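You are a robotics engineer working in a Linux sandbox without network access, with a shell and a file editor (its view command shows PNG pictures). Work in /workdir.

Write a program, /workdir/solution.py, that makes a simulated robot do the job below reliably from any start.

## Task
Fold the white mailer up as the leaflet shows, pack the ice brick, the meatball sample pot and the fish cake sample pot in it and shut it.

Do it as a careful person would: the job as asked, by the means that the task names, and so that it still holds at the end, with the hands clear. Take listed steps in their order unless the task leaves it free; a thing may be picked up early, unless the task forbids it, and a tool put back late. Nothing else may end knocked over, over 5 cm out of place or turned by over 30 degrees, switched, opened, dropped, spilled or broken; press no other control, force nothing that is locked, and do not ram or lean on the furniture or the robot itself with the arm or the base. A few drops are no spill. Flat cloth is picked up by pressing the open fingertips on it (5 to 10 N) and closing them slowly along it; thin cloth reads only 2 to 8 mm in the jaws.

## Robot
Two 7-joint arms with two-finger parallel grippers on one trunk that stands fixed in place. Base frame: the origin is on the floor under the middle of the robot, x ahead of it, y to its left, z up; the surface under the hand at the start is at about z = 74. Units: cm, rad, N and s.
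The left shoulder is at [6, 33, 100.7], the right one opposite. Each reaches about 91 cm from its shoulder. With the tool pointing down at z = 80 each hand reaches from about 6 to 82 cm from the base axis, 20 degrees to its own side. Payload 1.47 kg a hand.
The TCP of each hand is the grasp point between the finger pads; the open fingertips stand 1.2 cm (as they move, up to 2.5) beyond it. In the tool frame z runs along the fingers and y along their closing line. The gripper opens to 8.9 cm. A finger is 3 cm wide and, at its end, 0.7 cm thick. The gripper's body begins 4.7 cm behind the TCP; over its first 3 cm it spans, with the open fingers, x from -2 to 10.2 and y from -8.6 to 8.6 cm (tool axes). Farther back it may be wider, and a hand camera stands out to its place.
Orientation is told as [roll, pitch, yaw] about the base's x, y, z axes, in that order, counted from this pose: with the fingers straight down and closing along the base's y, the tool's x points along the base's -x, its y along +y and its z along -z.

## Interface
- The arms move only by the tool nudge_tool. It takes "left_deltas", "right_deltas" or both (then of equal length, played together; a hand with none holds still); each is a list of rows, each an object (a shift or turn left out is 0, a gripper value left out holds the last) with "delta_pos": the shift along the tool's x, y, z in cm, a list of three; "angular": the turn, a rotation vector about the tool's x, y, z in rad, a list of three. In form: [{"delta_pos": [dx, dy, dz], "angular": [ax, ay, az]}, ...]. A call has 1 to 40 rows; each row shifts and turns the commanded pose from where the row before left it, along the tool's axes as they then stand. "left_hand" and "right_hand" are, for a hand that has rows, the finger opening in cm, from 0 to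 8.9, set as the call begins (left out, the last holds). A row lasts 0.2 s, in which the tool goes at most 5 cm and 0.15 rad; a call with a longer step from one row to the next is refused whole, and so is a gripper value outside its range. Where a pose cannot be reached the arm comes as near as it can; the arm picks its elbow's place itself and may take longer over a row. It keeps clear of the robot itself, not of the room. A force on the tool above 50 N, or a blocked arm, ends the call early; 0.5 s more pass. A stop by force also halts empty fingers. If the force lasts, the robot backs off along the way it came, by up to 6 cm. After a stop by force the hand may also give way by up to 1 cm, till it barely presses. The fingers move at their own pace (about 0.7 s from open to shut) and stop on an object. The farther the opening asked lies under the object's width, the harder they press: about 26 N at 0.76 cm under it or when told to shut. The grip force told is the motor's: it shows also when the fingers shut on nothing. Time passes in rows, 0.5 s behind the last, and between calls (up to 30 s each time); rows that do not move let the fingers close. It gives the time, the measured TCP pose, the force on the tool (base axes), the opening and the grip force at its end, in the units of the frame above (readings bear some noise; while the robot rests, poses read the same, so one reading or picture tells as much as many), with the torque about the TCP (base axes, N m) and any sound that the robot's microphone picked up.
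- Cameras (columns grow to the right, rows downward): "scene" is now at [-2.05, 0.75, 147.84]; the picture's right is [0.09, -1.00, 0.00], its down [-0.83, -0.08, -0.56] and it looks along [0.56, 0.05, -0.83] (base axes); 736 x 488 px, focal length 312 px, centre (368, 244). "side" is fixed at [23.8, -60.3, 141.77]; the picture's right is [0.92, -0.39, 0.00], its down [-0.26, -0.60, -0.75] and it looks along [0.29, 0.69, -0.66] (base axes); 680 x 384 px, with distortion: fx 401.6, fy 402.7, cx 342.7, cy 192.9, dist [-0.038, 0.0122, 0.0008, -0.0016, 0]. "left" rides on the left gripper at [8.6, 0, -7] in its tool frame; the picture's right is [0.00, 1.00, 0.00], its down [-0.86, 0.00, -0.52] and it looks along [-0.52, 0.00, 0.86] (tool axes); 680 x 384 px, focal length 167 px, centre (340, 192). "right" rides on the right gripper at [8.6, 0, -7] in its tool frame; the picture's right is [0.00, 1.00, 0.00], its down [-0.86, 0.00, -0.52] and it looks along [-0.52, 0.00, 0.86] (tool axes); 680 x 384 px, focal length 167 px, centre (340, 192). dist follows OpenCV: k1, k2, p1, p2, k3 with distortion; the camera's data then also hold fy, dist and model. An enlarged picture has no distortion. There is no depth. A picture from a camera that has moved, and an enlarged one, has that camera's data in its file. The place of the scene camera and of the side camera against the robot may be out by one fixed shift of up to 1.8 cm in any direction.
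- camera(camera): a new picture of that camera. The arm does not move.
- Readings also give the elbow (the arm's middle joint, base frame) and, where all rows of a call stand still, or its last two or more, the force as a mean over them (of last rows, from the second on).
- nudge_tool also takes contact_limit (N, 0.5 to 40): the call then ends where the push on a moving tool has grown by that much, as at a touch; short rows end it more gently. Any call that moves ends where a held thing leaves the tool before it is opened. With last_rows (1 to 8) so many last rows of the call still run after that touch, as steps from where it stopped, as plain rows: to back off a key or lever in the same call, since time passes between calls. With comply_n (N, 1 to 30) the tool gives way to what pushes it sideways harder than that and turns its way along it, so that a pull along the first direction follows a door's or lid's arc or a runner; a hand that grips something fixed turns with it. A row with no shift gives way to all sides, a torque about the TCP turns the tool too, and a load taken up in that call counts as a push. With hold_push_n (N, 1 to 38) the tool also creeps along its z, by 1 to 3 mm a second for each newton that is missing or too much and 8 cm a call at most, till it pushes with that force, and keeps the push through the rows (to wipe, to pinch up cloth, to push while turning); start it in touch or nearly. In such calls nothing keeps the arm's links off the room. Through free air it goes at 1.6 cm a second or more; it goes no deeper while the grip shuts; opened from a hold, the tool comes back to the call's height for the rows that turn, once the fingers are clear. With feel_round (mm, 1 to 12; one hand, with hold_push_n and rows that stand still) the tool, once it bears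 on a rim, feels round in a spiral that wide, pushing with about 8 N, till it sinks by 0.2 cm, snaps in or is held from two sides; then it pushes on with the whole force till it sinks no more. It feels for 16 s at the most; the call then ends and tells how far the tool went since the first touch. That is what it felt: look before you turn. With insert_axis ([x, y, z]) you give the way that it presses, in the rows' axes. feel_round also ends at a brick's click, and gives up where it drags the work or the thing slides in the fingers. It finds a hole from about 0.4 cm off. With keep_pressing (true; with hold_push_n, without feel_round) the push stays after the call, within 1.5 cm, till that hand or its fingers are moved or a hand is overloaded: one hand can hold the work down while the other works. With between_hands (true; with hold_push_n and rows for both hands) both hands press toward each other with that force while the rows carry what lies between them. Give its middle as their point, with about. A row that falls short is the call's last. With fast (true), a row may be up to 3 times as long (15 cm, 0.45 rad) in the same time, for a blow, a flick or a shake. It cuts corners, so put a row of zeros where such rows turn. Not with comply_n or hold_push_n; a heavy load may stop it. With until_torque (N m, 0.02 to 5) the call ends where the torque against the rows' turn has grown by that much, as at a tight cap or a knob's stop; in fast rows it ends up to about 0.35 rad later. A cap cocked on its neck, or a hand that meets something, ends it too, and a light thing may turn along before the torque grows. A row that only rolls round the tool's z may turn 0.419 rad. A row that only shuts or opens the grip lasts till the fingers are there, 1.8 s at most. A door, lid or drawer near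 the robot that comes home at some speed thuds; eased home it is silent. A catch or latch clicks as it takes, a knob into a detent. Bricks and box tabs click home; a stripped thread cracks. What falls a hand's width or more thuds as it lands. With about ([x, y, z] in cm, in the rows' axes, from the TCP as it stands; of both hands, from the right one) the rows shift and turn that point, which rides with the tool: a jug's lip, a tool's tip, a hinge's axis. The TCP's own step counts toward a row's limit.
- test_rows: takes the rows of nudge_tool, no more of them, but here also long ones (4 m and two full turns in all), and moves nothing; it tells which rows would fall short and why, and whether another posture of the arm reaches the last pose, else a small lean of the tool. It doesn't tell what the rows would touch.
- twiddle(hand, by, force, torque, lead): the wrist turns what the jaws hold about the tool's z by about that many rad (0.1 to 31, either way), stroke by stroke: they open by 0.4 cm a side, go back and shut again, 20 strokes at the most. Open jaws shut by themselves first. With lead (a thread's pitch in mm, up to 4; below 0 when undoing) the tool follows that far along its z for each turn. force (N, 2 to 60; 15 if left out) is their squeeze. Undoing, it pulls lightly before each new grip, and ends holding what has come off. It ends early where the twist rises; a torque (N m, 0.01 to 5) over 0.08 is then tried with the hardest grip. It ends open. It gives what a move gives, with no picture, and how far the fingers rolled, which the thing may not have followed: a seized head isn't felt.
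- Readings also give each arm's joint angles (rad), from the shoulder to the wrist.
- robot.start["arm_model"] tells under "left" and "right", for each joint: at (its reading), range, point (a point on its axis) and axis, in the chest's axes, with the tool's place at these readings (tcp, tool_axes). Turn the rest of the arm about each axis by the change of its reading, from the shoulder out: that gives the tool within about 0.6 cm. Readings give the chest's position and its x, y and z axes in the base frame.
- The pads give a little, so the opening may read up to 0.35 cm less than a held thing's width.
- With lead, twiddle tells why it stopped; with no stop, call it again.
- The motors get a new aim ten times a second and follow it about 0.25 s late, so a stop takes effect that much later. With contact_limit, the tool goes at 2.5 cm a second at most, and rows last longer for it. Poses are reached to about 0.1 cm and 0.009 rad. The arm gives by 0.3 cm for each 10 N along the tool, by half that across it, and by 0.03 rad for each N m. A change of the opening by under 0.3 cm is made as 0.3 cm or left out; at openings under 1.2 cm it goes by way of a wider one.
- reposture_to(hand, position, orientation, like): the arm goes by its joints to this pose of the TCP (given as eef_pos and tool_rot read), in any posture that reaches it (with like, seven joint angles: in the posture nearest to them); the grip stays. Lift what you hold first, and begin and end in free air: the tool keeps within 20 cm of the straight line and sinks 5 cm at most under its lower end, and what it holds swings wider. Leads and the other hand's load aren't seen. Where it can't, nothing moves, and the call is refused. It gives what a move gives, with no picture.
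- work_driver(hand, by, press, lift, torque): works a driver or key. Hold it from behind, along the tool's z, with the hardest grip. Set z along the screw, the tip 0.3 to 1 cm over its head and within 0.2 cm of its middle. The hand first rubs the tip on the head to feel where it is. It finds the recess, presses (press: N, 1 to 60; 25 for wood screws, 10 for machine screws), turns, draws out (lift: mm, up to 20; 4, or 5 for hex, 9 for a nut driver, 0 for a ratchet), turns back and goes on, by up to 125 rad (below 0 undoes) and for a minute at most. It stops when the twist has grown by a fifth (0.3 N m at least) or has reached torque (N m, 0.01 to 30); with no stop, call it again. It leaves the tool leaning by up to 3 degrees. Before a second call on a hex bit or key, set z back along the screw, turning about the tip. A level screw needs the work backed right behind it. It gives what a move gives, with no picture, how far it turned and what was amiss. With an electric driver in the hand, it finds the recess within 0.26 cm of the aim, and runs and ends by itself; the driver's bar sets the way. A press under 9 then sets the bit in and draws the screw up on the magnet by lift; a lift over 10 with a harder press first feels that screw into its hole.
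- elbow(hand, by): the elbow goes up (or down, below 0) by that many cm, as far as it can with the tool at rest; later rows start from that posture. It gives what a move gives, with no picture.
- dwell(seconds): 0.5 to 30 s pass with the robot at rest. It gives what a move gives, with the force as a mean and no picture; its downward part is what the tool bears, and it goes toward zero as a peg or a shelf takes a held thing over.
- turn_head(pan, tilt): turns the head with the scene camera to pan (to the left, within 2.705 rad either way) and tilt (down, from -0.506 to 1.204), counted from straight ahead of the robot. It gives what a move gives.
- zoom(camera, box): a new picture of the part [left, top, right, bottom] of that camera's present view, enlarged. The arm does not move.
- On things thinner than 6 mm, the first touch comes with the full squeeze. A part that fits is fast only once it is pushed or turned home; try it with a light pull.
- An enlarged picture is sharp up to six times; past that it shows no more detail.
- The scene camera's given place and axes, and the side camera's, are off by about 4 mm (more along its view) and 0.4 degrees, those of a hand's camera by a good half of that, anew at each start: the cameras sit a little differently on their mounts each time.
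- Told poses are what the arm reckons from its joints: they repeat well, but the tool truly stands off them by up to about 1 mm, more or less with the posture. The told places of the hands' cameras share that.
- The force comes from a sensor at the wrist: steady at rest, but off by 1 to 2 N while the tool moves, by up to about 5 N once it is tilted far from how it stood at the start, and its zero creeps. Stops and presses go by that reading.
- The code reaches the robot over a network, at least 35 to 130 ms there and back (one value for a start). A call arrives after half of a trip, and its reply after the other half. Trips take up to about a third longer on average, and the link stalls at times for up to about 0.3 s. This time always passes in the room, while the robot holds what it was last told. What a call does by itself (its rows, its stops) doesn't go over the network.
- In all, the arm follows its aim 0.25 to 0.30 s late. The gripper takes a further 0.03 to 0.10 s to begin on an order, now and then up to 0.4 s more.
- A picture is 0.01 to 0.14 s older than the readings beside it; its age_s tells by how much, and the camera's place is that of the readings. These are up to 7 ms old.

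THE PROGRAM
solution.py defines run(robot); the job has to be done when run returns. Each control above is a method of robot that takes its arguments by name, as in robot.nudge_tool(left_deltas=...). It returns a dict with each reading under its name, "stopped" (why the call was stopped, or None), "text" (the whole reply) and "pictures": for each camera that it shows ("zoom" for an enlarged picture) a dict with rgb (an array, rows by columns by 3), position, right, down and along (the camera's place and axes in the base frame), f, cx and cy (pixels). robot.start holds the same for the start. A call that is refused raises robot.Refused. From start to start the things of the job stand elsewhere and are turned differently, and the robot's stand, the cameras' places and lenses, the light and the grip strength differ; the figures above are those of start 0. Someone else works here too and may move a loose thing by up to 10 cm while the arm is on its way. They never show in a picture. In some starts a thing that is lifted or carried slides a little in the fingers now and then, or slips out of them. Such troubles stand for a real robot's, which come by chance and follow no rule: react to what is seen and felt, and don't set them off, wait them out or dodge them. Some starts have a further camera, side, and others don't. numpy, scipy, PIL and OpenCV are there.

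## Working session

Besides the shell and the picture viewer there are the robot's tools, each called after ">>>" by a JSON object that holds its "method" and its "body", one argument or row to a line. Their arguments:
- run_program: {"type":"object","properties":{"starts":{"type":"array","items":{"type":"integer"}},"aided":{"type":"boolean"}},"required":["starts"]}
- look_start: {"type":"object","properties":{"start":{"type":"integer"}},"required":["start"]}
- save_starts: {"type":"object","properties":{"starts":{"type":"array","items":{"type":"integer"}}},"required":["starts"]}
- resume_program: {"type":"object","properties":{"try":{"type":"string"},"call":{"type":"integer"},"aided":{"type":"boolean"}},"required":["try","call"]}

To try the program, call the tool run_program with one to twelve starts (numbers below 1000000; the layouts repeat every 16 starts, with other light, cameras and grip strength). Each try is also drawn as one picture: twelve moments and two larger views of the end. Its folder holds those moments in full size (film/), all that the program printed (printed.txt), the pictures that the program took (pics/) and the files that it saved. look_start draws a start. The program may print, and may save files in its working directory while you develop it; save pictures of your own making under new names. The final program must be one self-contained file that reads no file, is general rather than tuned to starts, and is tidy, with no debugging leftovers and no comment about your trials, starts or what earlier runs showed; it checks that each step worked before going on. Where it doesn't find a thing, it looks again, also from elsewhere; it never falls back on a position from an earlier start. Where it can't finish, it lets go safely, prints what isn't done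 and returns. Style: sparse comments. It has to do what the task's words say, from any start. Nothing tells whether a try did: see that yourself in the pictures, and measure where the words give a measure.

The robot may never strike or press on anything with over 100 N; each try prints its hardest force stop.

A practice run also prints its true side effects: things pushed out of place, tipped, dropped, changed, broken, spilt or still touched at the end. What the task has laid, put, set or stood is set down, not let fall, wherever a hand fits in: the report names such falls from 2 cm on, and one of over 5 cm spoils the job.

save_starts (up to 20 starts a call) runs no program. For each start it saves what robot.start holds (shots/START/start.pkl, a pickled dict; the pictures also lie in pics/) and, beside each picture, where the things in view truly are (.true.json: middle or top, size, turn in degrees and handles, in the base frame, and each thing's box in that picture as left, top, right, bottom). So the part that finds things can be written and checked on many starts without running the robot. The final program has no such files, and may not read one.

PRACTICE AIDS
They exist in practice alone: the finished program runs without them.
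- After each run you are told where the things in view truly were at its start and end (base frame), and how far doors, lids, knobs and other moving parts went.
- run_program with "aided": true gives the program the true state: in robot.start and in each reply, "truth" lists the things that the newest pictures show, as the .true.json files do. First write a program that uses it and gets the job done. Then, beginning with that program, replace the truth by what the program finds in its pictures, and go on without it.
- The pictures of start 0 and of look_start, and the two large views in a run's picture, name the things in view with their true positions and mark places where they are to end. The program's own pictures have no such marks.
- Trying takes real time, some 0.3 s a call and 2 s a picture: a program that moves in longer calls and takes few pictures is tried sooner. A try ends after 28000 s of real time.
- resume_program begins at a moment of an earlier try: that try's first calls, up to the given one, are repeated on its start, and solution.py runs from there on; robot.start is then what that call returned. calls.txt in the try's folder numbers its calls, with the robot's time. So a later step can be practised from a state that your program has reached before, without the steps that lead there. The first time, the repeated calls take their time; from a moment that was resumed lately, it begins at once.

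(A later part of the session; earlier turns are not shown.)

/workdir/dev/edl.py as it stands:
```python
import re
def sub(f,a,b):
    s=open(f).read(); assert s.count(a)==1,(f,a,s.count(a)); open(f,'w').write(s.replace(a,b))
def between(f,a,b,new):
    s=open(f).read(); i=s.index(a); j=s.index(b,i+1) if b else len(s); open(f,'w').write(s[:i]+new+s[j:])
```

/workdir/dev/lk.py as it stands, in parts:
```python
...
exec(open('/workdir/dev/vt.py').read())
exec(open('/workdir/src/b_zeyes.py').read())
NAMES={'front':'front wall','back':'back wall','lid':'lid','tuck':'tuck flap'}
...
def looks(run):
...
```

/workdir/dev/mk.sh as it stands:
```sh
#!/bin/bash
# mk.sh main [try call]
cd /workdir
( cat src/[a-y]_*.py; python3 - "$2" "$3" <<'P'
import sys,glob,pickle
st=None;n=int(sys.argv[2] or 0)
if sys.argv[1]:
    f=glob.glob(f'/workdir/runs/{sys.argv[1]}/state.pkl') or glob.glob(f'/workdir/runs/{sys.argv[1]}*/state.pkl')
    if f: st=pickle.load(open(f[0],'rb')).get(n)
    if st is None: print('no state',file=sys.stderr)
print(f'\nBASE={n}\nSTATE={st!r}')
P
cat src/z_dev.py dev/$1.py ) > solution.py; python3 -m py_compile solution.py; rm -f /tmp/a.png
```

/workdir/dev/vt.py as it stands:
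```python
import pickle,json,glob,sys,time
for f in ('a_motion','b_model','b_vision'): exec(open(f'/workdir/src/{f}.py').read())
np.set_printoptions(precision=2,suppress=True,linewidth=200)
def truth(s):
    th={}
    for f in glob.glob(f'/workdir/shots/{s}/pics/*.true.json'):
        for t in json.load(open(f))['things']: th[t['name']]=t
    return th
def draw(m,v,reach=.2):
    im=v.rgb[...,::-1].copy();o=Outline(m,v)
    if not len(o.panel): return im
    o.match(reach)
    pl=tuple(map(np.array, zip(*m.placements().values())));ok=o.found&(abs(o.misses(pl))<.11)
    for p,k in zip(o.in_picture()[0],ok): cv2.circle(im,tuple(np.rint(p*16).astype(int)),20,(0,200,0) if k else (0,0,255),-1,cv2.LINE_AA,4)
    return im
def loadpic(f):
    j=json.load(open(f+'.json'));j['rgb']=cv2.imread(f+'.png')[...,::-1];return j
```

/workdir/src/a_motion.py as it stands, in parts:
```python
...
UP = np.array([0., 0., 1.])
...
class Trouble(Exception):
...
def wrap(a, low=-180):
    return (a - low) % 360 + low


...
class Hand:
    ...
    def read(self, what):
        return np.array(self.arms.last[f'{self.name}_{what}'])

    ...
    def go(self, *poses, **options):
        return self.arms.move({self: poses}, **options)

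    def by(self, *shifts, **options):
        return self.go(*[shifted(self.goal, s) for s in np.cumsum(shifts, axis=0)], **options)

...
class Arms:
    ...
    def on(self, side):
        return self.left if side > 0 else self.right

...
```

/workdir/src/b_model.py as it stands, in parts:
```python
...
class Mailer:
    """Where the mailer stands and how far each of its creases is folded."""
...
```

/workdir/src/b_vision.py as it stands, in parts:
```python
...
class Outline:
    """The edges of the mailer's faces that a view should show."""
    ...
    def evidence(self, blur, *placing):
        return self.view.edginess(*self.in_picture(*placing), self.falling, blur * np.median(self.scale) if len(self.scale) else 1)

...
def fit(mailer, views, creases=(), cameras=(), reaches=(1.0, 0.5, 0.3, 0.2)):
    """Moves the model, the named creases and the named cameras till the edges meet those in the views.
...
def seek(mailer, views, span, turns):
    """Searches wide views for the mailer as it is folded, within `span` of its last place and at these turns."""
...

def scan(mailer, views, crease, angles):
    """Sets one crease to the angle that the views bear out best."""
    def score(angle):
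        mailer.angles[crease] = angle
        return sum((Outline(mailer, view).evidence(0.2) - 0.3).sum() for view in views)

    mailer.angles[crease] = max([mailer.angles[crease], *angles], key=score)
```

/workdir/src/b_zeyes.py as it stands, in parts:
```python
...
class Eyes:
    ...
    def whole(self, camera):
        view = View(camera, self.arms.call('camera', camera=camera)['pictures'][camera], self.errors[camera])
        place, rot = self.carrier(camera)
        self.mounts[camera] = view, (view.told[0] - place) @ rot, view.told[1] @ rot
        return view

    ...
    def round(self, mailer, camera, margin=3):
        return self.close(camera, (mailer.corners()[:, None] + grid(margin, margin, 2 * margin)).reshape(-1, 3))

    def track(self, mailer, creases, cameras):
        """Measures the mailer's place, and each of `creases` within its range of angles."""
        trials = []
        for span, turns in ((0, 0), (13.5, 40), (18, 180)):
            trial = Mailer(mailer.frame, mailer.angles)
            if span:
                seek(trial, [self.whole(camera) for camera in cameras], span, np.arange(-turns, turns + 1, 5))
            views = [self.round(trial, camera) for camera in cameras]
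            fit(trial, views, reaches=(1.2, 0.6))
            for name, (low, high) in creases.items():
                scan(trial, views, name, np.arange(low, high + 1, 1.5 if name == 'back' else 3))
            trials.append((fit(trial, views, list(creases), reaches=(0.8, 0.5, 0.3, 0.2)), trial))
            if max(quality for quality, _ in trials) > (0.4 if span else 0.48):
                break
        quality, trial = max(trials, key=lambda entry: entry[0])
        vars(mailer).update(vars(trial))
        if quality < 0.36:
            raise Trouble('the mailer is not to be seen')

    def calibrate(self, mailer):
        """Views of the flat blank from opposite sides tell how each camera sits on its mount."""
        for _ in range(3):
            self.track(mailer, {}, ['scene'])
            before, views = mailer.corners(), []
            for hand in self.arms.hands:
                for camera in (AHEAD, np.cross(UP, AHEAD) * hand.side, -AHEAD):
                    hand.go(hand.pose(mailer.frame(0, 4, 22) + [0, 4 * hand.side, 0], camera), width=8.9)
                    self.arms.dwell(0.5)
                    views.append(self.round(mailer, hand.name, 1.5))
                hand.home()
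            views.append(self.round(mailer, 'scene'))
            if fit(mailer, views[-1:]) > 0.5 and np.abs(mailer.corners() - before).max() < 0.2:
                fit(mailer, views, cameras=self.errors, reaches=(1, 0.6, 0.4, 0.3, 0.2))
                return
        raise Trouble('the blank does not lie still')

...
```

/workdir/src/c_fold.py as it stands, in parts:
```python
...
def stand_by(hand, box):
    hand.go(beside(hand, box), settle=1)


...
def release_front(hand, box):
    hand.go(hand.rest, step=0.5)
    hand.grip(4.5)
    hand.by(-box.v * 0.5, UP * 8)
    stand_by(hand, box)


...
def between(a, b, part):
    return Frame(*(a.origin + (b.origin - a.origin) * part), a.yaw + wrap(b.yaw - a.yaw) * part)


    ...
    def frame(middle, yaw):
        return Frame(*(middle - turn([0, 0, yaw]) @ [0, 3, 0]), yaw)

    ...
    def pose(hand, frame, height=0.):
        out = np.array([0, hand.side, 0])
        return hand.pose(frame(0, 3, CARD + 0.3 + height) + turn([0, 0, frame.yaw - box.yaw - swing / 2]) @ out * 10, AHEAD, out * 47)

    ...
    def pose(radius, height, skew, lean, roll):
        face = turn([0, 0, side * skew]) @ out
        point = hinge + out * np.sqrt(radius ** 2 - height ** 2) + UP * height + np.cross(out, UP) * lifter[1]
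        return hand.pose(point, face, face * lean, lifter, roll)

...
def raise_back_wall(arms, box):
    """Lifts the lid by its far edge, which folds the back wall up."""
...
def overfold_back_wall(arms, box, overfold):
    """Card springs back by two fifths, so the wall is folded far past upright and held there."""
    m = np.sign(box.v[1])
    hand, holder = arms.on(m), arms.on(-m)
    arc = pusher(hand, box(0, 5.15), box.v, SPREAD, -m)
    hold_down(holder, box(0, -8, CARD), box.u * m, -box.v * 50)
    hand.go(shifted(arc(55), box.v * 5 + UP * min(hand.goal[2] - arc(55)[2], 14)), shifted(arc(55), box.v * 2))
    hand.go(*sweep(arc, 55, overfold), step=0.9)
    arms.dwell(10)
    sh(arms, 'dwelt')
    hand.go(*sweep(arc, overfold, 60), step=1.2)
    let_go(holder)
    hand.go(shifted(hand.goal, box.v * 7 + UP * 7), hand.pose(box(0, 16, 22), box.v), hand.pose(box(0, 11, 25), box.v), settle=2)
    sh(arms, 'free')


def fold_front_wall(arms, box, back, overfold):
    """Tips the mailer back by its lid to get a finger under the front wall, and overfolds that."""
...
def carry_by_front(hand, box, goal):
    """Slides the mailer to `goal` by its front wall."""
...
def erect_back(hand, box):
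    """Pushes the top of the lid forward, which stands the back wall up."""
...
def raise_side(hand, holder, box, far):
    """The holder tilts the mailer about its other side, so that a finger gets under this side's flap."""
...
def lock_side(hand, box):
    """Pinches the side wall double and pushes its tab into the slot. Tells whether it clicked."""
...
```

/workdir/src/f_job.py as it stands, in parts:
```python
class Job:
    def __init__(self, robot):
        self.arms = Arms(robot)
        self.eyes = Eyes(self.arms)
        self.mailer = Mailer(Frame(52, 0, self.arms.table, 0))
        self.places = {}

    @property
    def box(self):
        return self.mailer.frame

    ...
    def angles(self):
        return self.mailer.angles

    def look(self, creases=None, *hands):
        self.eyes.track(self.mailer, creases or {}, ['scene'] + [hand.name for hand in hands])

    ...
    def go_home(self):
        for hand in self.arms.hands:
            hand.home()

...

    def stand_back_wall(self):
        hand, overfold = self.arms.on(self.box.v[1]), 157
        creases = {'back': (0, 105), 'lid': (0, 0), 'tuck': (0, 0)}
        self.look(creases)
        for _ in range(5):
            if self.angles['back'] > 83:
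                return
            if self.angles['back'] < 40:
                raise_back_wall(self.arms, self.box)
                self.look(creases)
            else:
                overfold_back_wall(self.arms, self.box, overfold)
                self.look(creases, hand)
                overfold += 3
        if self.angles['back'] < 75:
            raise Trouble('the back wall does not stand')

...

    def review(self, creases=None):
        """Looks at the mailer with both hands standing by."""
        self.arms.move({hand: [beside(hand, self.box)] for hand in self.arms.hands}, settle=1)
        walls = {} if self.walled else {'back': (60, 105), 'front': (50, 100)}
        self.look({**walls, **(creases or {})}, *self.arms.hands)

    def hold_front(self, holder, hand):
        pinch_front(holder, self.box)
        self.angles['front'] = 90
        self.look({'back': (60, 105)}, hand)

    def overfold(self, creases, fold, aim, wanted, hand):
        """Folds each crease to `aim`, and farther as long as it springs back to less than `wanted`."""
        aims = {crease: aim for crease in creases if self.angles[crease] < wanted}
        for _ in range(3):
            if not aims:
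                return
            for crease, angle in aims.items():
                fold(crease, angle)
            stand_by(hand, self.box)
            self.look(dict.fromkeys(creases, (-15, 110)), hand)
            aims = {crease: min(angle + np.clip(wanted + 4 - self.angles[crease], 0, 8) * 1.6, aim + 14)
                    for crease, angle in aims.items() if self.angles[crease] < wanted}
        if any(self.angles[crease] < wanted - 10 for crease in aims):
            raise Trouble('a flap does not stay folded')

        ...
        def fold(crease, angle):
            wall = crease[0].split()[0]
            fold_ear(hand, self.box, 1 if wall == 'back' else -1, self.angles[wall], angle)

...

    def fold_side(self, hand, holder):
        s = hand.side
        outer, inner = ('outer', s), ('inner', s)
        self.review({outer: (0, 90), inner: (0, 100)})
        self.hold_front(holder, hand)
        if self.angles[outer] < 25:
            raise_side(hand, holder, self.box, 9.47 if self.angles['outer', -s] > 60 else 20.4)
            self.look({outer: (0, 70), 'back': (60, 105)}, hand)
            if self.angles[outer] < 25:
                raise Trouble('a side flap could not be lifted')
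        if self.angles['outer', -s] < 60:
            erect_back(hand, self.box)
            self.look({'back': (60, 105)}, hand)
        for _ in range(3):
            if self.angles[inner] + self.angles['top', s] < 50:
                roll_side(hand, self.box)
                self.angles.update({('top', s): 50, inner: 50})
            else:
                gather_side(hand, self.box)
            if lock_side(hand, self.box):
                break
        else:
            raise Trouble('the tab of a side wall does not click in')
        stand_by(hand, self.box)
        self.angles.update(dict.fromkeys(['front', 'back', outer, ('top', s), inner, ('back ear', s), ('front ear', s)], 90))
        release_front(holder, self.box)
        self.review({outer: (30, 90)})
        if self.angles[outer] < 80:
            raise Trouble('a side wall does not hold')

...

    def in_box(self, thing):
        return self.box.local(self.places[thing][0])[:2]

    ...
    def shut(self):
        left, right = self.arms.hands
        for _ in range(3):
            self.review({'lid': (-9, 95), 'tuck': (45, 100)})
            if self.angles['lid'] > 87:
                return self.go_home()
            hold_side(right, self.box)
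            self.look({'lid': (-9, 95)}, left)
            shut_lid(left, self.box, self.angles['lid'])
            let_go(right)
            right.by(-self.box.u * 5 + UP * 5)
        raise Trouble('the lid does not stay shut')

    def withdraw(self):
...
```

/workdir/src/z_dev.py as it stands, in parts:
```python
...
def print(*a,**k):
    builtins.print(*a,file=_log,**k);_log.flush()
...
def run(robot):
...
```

View /tmp/a.png

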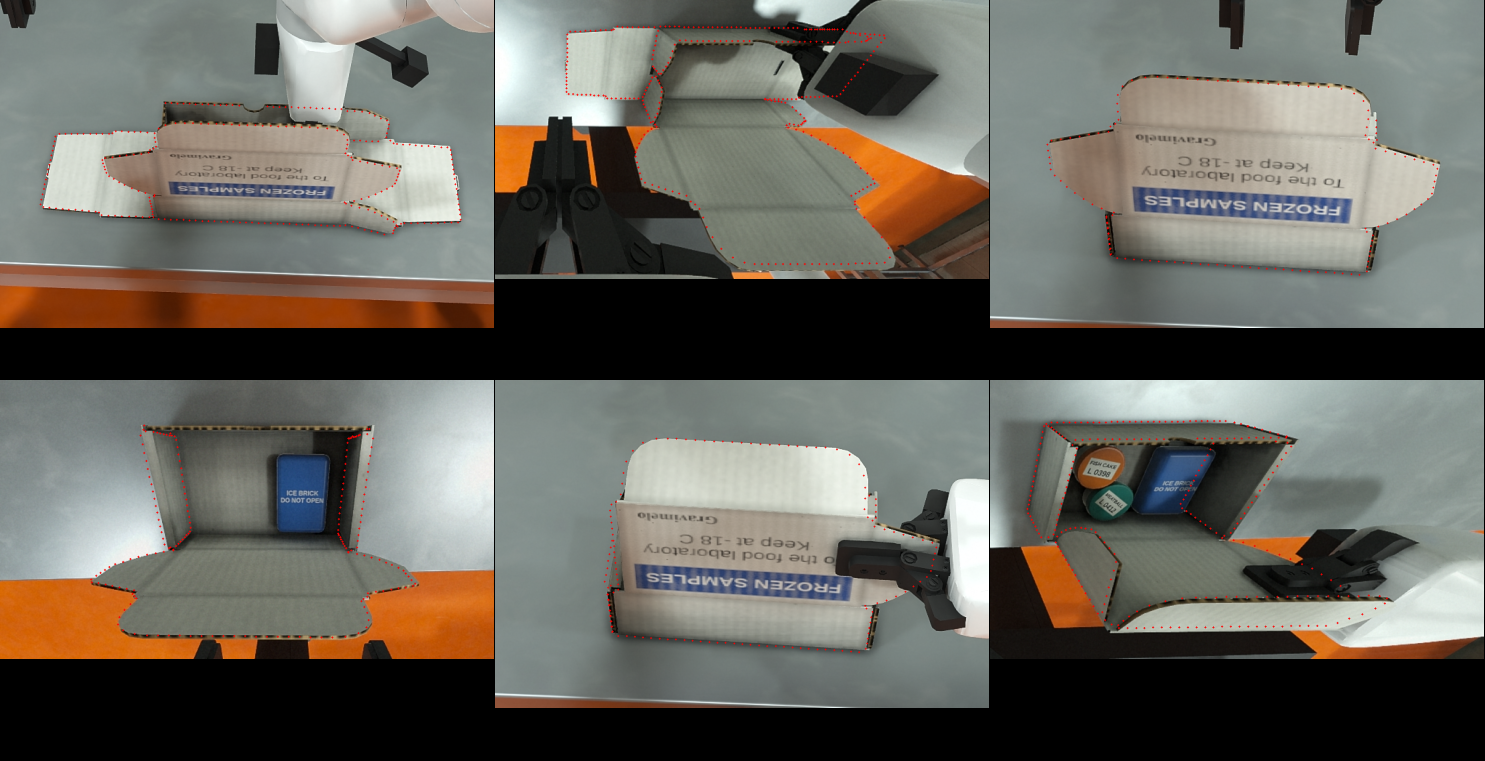

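```bash
cd /workdir && cat > dev/ev.py <<'E'
import os;os.environ['OMP_NUM_THREADS']='1';os.environ['OPENBLAS_NUM_THREADS']='1'
exec(open('/workdir/dev/lk.py').read())
import multiprocessing as mp
def scan2(mailer, views, crease, angles, blur, bias):
    def score(angle):
        mailer.angles[crease] = angle
        return sum((Outline(mailer, view).evidence(blur) - bias).sum() for view in views)
    mailer.angles[crease] = max([mailer.angles[crease], *angles], key=score)
def mk(blur,bias,free):
    def f(m,views,creases):
        extra=[k for k in free if k not in creases and m.angles['back']>40]
        fit(m, views, extra, reaches=(1.2, 0.6))
        for name, (low, high) in creases.items():
            scan2(m, views, name, np.arange(low, high + 1, 1.5 if name == 'back' else 3),blur,bias)
        return fit(m, views, list(creases)+extra, reaches=(0.8, 0.5, 0.3, 0.2))
    return f
V={'base':mk(.2,.3,[]),'back':mk(.2,.3,['back']),'backlid':mk(.2,.3,['back','lid']),'b.2':mk(.2,.2,['back']),'bl.3':mk(.3,.3,['back']),'bl.3b.2':mk(.3,.2,['back'])}
if len(sys.argv)>2: exec(open(sys.argv[2]).read())
def one(run):
    R={k:[] for k in V}
    for L in looks(run):
        t=L['true'];m=L['prior']()
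        if len(L['views'])<2 or np.linalg.norm(m.frame.origin-t.frame.origin)>3 or abs(wrap(m.frame.yaw-t.frame.yaw))>9 or L['calls'][1]-L['calls'][0]>3 and 0: continue
        for k,f in V.items():
            m=L['prior']();q=f(m,L['views'],L['creases'])
            ce={c:m.angles[c]-t.angles[c] for c in L['creases'] if NAMES[c] in L['truth']}
            R[k].append((run,L['calls'][1],q,*(m.frame.origin-t.frame.origin)[:2],wrap(m.frame.yaw-t.frame.yaw),ce))
    return R
runs=[os.path.basename(d)+'/../'+os.path.basename(d) for d in sorted(glob.glob('/workdir/runs/'+sys.argv[1]))]
with mp.Pool(2) as p: Rs=p.map(one,runs,1)
for k in V:
    r=sum((R[k] for R in Rs),[]);a=np.array([x[2:6] for x in r]);ce=np.abs([e for x in r for e in x[6].values()])
    print(k,len(r),'q min %.2f mean %.2f'%(a[:,0].min(),a[:,0].mean()),'rms',np.sqrt((a[:,1:]**2).mean(0)),'max',np.abs(a[:,1:]).max(0),'crease rms %.1f'%np.sqrt((ce**2).mean()),[(x[0].split('/')[0][9:],x[1],c,round(e)) for x in r for c,e in x[6].items() if abs(e)>6])
E
time python3 dev/ev.py '075_*'
```

```text
base 186 q min 0.34 mean 0.61 rms [0.15 0.1  0.49] max [0.38 0.24 1.66] crease rms 3.2 [('1', 491, 'tuck', -6), ('13', 491, 'tuck', -6), ('4', 474, ('wing', 1), -27), ('4', 482, ('wing', 1), -37), ('4', 543, 'tuck', -6)]
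back 186 q min 0.39 mean 0.64 rms [0.14 0.1  0.43] max [0.3  0.25 1.  ] crease rms 3.3 [('4', 474, ('wing', 1), -31), ('4', 482, ('wing', 1), -37), ('4', 543, 'tuck', -9)]
backlid 186 q min 0.45 mean 0.66 rms [0.15 0.1  0.45] max [0.41 0.25 1.04] crease rms 6.4 [('3', 173, ('back ear', 1), 79), ('4', 197, ('back ear', 1), -63), ('4', 309, ('inner', 1), -6), ('4', 482, ('wing', 1), -37), ('4', 505, ('wing', -1), 6), ('4', 543, 'tuck', -9)]
b.2 186 q min 0.39 mean 0.64 rms [0.14 0.1  0.43] max [0.3  0.25 1.  ] crease rms 1.8 [('4', 543, 'tuck', -9)]
bl.3 186 q min 0.39 mean 0.64 rms [0.14 0.1  0.43] max [0.3  0.25 1.  ] crease rms 11.9 [('10', 204, ('back ear', 1), -36), ('3', 173, ('back ear', 1), 78), ('4', 153, ('back ear', 1), 94), ('4', 197, ('back ear', 1), -21), ('4', 197, ('front ear', 1), -93), ('4', 474, ('wing', 1), -31), ('4', 482, ('wing', 1), -37), ('4', 543, 'tuck', -9), ('9', 173, ('back ear', 1), 92), ('9', 202, ('back ear', -1), 74)]
bl.3b.2 186 q min 0.39 mean 0.64 rms [0.14 0.1  0.43] max [0.3  0.25 1.  ] crease rms 6.3 [('4', 451, ('wing', -1), 104), ('4', 543, 'tuck', -9)]
real	5m21.689s
user	10m10.521s
sys	0m3.082s
```

```bash
cd /workdir && cat > /tmp/t.py <<'E'
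import os;os.environ['OMP_NUM_THREADS']='1';os.environ['OPENBLAS_NUM_THREADS']='1'
exec(open('/workdir/dev/lk.py').read())
import multiprocessing as mp
def one(run):
    R=[]
    for L in looks(run):
        t=L['true'];m=L['prior']();views=L['views']
        cs=[c for c,(lo,hi) in L['creases'].items() if hi-lo>55 and NAMES[c] in L['truth']]
        if not cs or len(views)<2 or np.linalg.norm(m.frame.origin-t.frame.origin)>3 or abs(wrap(m.frame.yaw-t.frame.yaw))>9: continue
        for c in L['creases']:
            if NAMES[c] in L['truth']: m.angles[c]=t.angles[c]+(3 if c!='back' else 0)
        fit(m,views,['back'],reaches=(1.2,.6))
        for c in cs:
            lo,hi=L['creases'][c];A=np.arange(lo,hi+1,3);E=[];keep=m.angles[c]
            for a in A:
                m.angles[c]=a;os_=[Outline(m,v) for v in views]
                E.append([np.concatenate([o.evidence(b) for o in os_]) for b in (.12,.2)])
            m.angles[c]=keep
            near=abs(A-t.angles[c])<8;far=abs(A-t.angles[c])>18
            mg=[]
            for k in (0,1):
                for bias in (.1,.2,.3):
                    s=np.array([(e[k]-bias).sum() for e in E]);mg.append(s[near].max()-s[far].max())
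            R.append((mg,run.split('/')[0][9:],L['calls'][1],c,round(t.angles[c])))
    return R
runs=[os.path.basename(d)+'/../'+os.path.basename(d) for d in sorted(glob.glob('/workdir/runs/075_*'))]
with mp.Pool(2) as p: R=sum(p.map(one,runs,1),[])
M=np.array([r[0] for r in R]);print(len(R),np.percentile(M,[0,2,5,10,25,50],axis=0))
for r in sorted(R,key=lambda r:r[0][4])[:14]: print(np.array(r[0]).round(1),*r[1:])
E
time python3 /tmp/t.py
```

```text
160 [[ -9.71 -12.04 -15.84   1.59   2.93  -1.31]
 [ -0.59   0.81  -0.99   4.5    3.93   0.86]
 [  4.84   3.97   2.18   5.95   5.37   3.26]
 [  6.09   5.5    4.05   7.06   7.83   4.63]
 [  9.69   9.95   8.13  10.48  10.4    9.85]
 [ 17.34  16.68  16.66  24.67  24.7   23.2 ]]
[4.1 5.1 2.9 1.6 2.9 0.7] 4 451 ('wing', -1) 0
[ 6.5  3.4 -0.   6.9  3.5  0.1] 10 204 ('back ear', 1) 93
[5.8 4.8 2.8 4.6 3.6 1.5] 4 197 ('front ear', 1) 91
[ 7.2  4.  -1.2  6.4  3.9 -1.3] 4 482 ('wing', 1) 103
[5.8 5.5 5.1 4.4 4.1 3.8] 1 206 ('back ear', -1) 92
[5.8 5.5 5.1 4.4 4.1 3.8] 13 206 ('back ear', -1) 92
[3.6 3.3 2.3 4.5 4.2 3.9] 4 238 ('back ear', -1) 93
[6.6 4.8 1.5 6.4 4.7 1.5] 4 197 ('back ear', 1) 95
[6.7 6.4 3.7 5.7 5.4 3.3] 1 177 ('back ear', 1) 92
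[6.7 6.4 3.7 5.7 5.4 3.3] 13 177 ('back ear', 1) 92
[7.3 5.8 1.  7.  5.5 0.6] 4 474 ('wing', 1) 97
[ -9.7 -10.  -10.3   6.    5.7   5.4] 3 415 ('wing', -1) 0
[7.  6.6 5.  7.1 6.7 5.9] 9 227 ('back ear', -1) 93
[ -9.6 -12.  -15.8   8.7   6.7   2.9] 3 415 ('wing', 1) 0
real	0m38.897s
user	1m11.979s
sys	0m1.652s
```

```bash
cd /workdir && cat > /tmp/e1.py <<'E'
exec(open('/workdir/dev/edl.py').read())
F='/workdir/src/f_job.py';Z='/workdir/src/b_zeyes.py';V='/workdir/src/b_vision.py';C='/workdir/src/c_fold.py'
between(V,'def scan(',None,'''def scan(mailer, views, crease, angles):
    """Sets one crease to the angle that the views bear out best; in doubt, it stays as expected."""
    expected = mailer.angles[crease]

    def score(angle):
        mailer.angles[crease] = angle
        return sum((Outline(mailer, view).evidence(0.2) - 0.17).sum() for view in views) - min(abs(angle - expected) / 10, 3)

    mailer.angles[crease] = max([expected, *angles], key=score)
''')
between(Z,'        trials = []','    def calibrate','''        leaning = ['back'] if mailer.angles['back'] > 40 else []
        best, quality = None, 0.25
        for span, turns in ((0, 0), (13.5, 40), (18, 180)):
            trial = Mailer(mailer.frame, mailer.angles)
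            if span:
                seek(trial, [self.whole(camera) for camera in cameras], span, np.arange(-turns, turns + 1, 5))
            views = [self.round(trial, camera) for camera in cameras]
            fit(trial, views, leaning, reaches=(1.2, 0.6))
            for name, (low, high) in creases.items():
                scan(trial, views, name, np.arange(low, high + 1, 1.5 if name == 'back' else 3))
            share = fit(trial, views, list(dict.fromkeys([*creases, *leaning])), reaches=(0.8, 0.5, 0.3, 0.2))
            if share > quality + 0.05:
                best, quality = trial, share
            if quality > (0.4 if span else 0.48):
                break
        if not best:
            raise Trouble('the mailer is not to be seen')
        vars(mailer).update(vars(best))

''')
between(F,'    def stand_back_wall','    def review(','''    def look_from_behind(self):
        hand = self.arms.on(self.box.v[1])
        hand.go(hand.pose(self.box(0, 11, 25), self.box.v), settle=2)
        self.look({'back': (0, 105), 'lid': (0, 0), 'tuck': (0, 0)}, hand)

    def stand_back_wall(self):
        overfold = 157
        self.look({'back': (0, 105)})
        for _ in range(5):
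            if self.angles['back'] < 40:
                raise_back_wall(self.arms, self.box)
                self.look({'back': (0, 105), 'lid': (0, 0), 'tuck': (0, 0)})
                continue
            overfold_back_wall(self.arms, self.box, overfold)
            self.look_from_behind()
            if self.angles['back'] > 83:
                return
            overfold += 3
        if self.angles['back'] < 75:
            raise Trouble('the back wall does not stand')

    def stand_front_wall(self):
        overfold = 136
        for _ in range(4):
            self.look({'front': (0, 100)})
            if self.angles['front'] > 62:
                return
            overfold += 5 * (self.angles['front'] > 30)
            self.look_from_behind()
            fold_front_wall(self.arms, self.box, self.angles['back'], overfold)
            self.go_home()
        raise Trouble('the front wall does not stand')

    def turn_to_work(self):
        goal = self.work_goal
        for _ in range(4):
            self.look({'back': (60, 105), 'front': (50, 100)})
            if np.linalg.norm(self.box.origin - goal.origin) < 3 and abs(wrap(self.box.yaw - goal.yaw)) < 8:
                return
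            carry_by_front(self.arms.on(-self.box.v[1]), self.box, goal)
            self.mailer.frame = goal
        raise Trouble('the mailer could not be turned')

''')
sub(C,"hand.pose(box(0, 16, 22), box.v), hand.pose(box(0, 11, 25), box.v), settle=2)","hand.pose(box(0, 16, 22), box.v))")
sub(F,'''                fold(crease, angle)
''','''                fold(crease, angle)
                self.angles[crease] = wanted + 4
''')
sub(F,'''            right.by(-self.box.u * 5 + UP * 5)
''','''            right.by(-self.box.u * 5 + UP * 5)
            self.angles.update(lid=90, tuck=88)
''')
E
python3 /tmp/e1.py && dev/mk.sh full && sed -n '/def overfold_back_wall/,/^def fold_front/p' src/c_fold.py | tail -6
```

```text
    let_go(holder)
    hand.go(shifted(hand.goal, box.v * 7 + UP * 7), hand.pose(box(0, 16, 22), box.v))
    sh(arms, 'free')


def fold_front_wall(arms, box, back, overfold):
```

```bash
cd /workdir && cat > /tmp/e1.py <<'E'
exec(open('/workdir/dev/edl.py').read())
F='/workdir/src/f_job.py'
between(F,'    def fold_side(','    def in_box(','''    def roll_and_lock(self, hand):
        s = hand.side
        if self.angles['outer', s] < 25:
            raise_side(hand, self.arms.on(-s), self.box, 9.47 if self.locked else 20.4)
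            self.look({('outer', s): (0, 70), 'back': (60, 105)}, hand)
            if self.angles['outer', s] < 25:
                return
        if not self.locked:
            erect_back(hand, self.box)
            self.look({'back': (60, 105)}, hand)
        for _ in range(3):
            (roll_side if self.angles['inner', s] + self.angles['top', s] < 50 else gather_side)(hand, self.box)
            clicked = lock_side(hand, self.box)
            self.angles.update(dict.fromkeys([('outer', s), ('top', s), ('inner', s)], 90 if clicked else 55))
            if clicked:
                break
        stand_by(hand, self.box)

    def fold_side(self, hand, holder):
        """A side wall springs back unless its tab is in the slot."""
        s = hand.side
        for _ in range(5):
            self.review({('outer', s): (0, 90), ('inner', s): (0, 100)})
            if self.angles['outer', s] > 80:
                self.angles.update(dict.fromkeys(['front', *[(name, s) for name in ('outer', 'top', 'inner', 'back ear', 'front ear')]], 90))
                self.locked += 1
                return
            self.hold_front(holder, hand)
            self.roll_and_lock(hand)
            release_front(holder, self.box)
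        raise Trouble('the side wall does not lock')

    @property
    def walled(self):
        return self.locked == 2

''')
sub(F,"        self.places = {}\n","        self.places = {}\n        self.locked = 0\n")
E
python3 /tmp/e1.py && dev/mk.sh full
```

```text
(no output)
```

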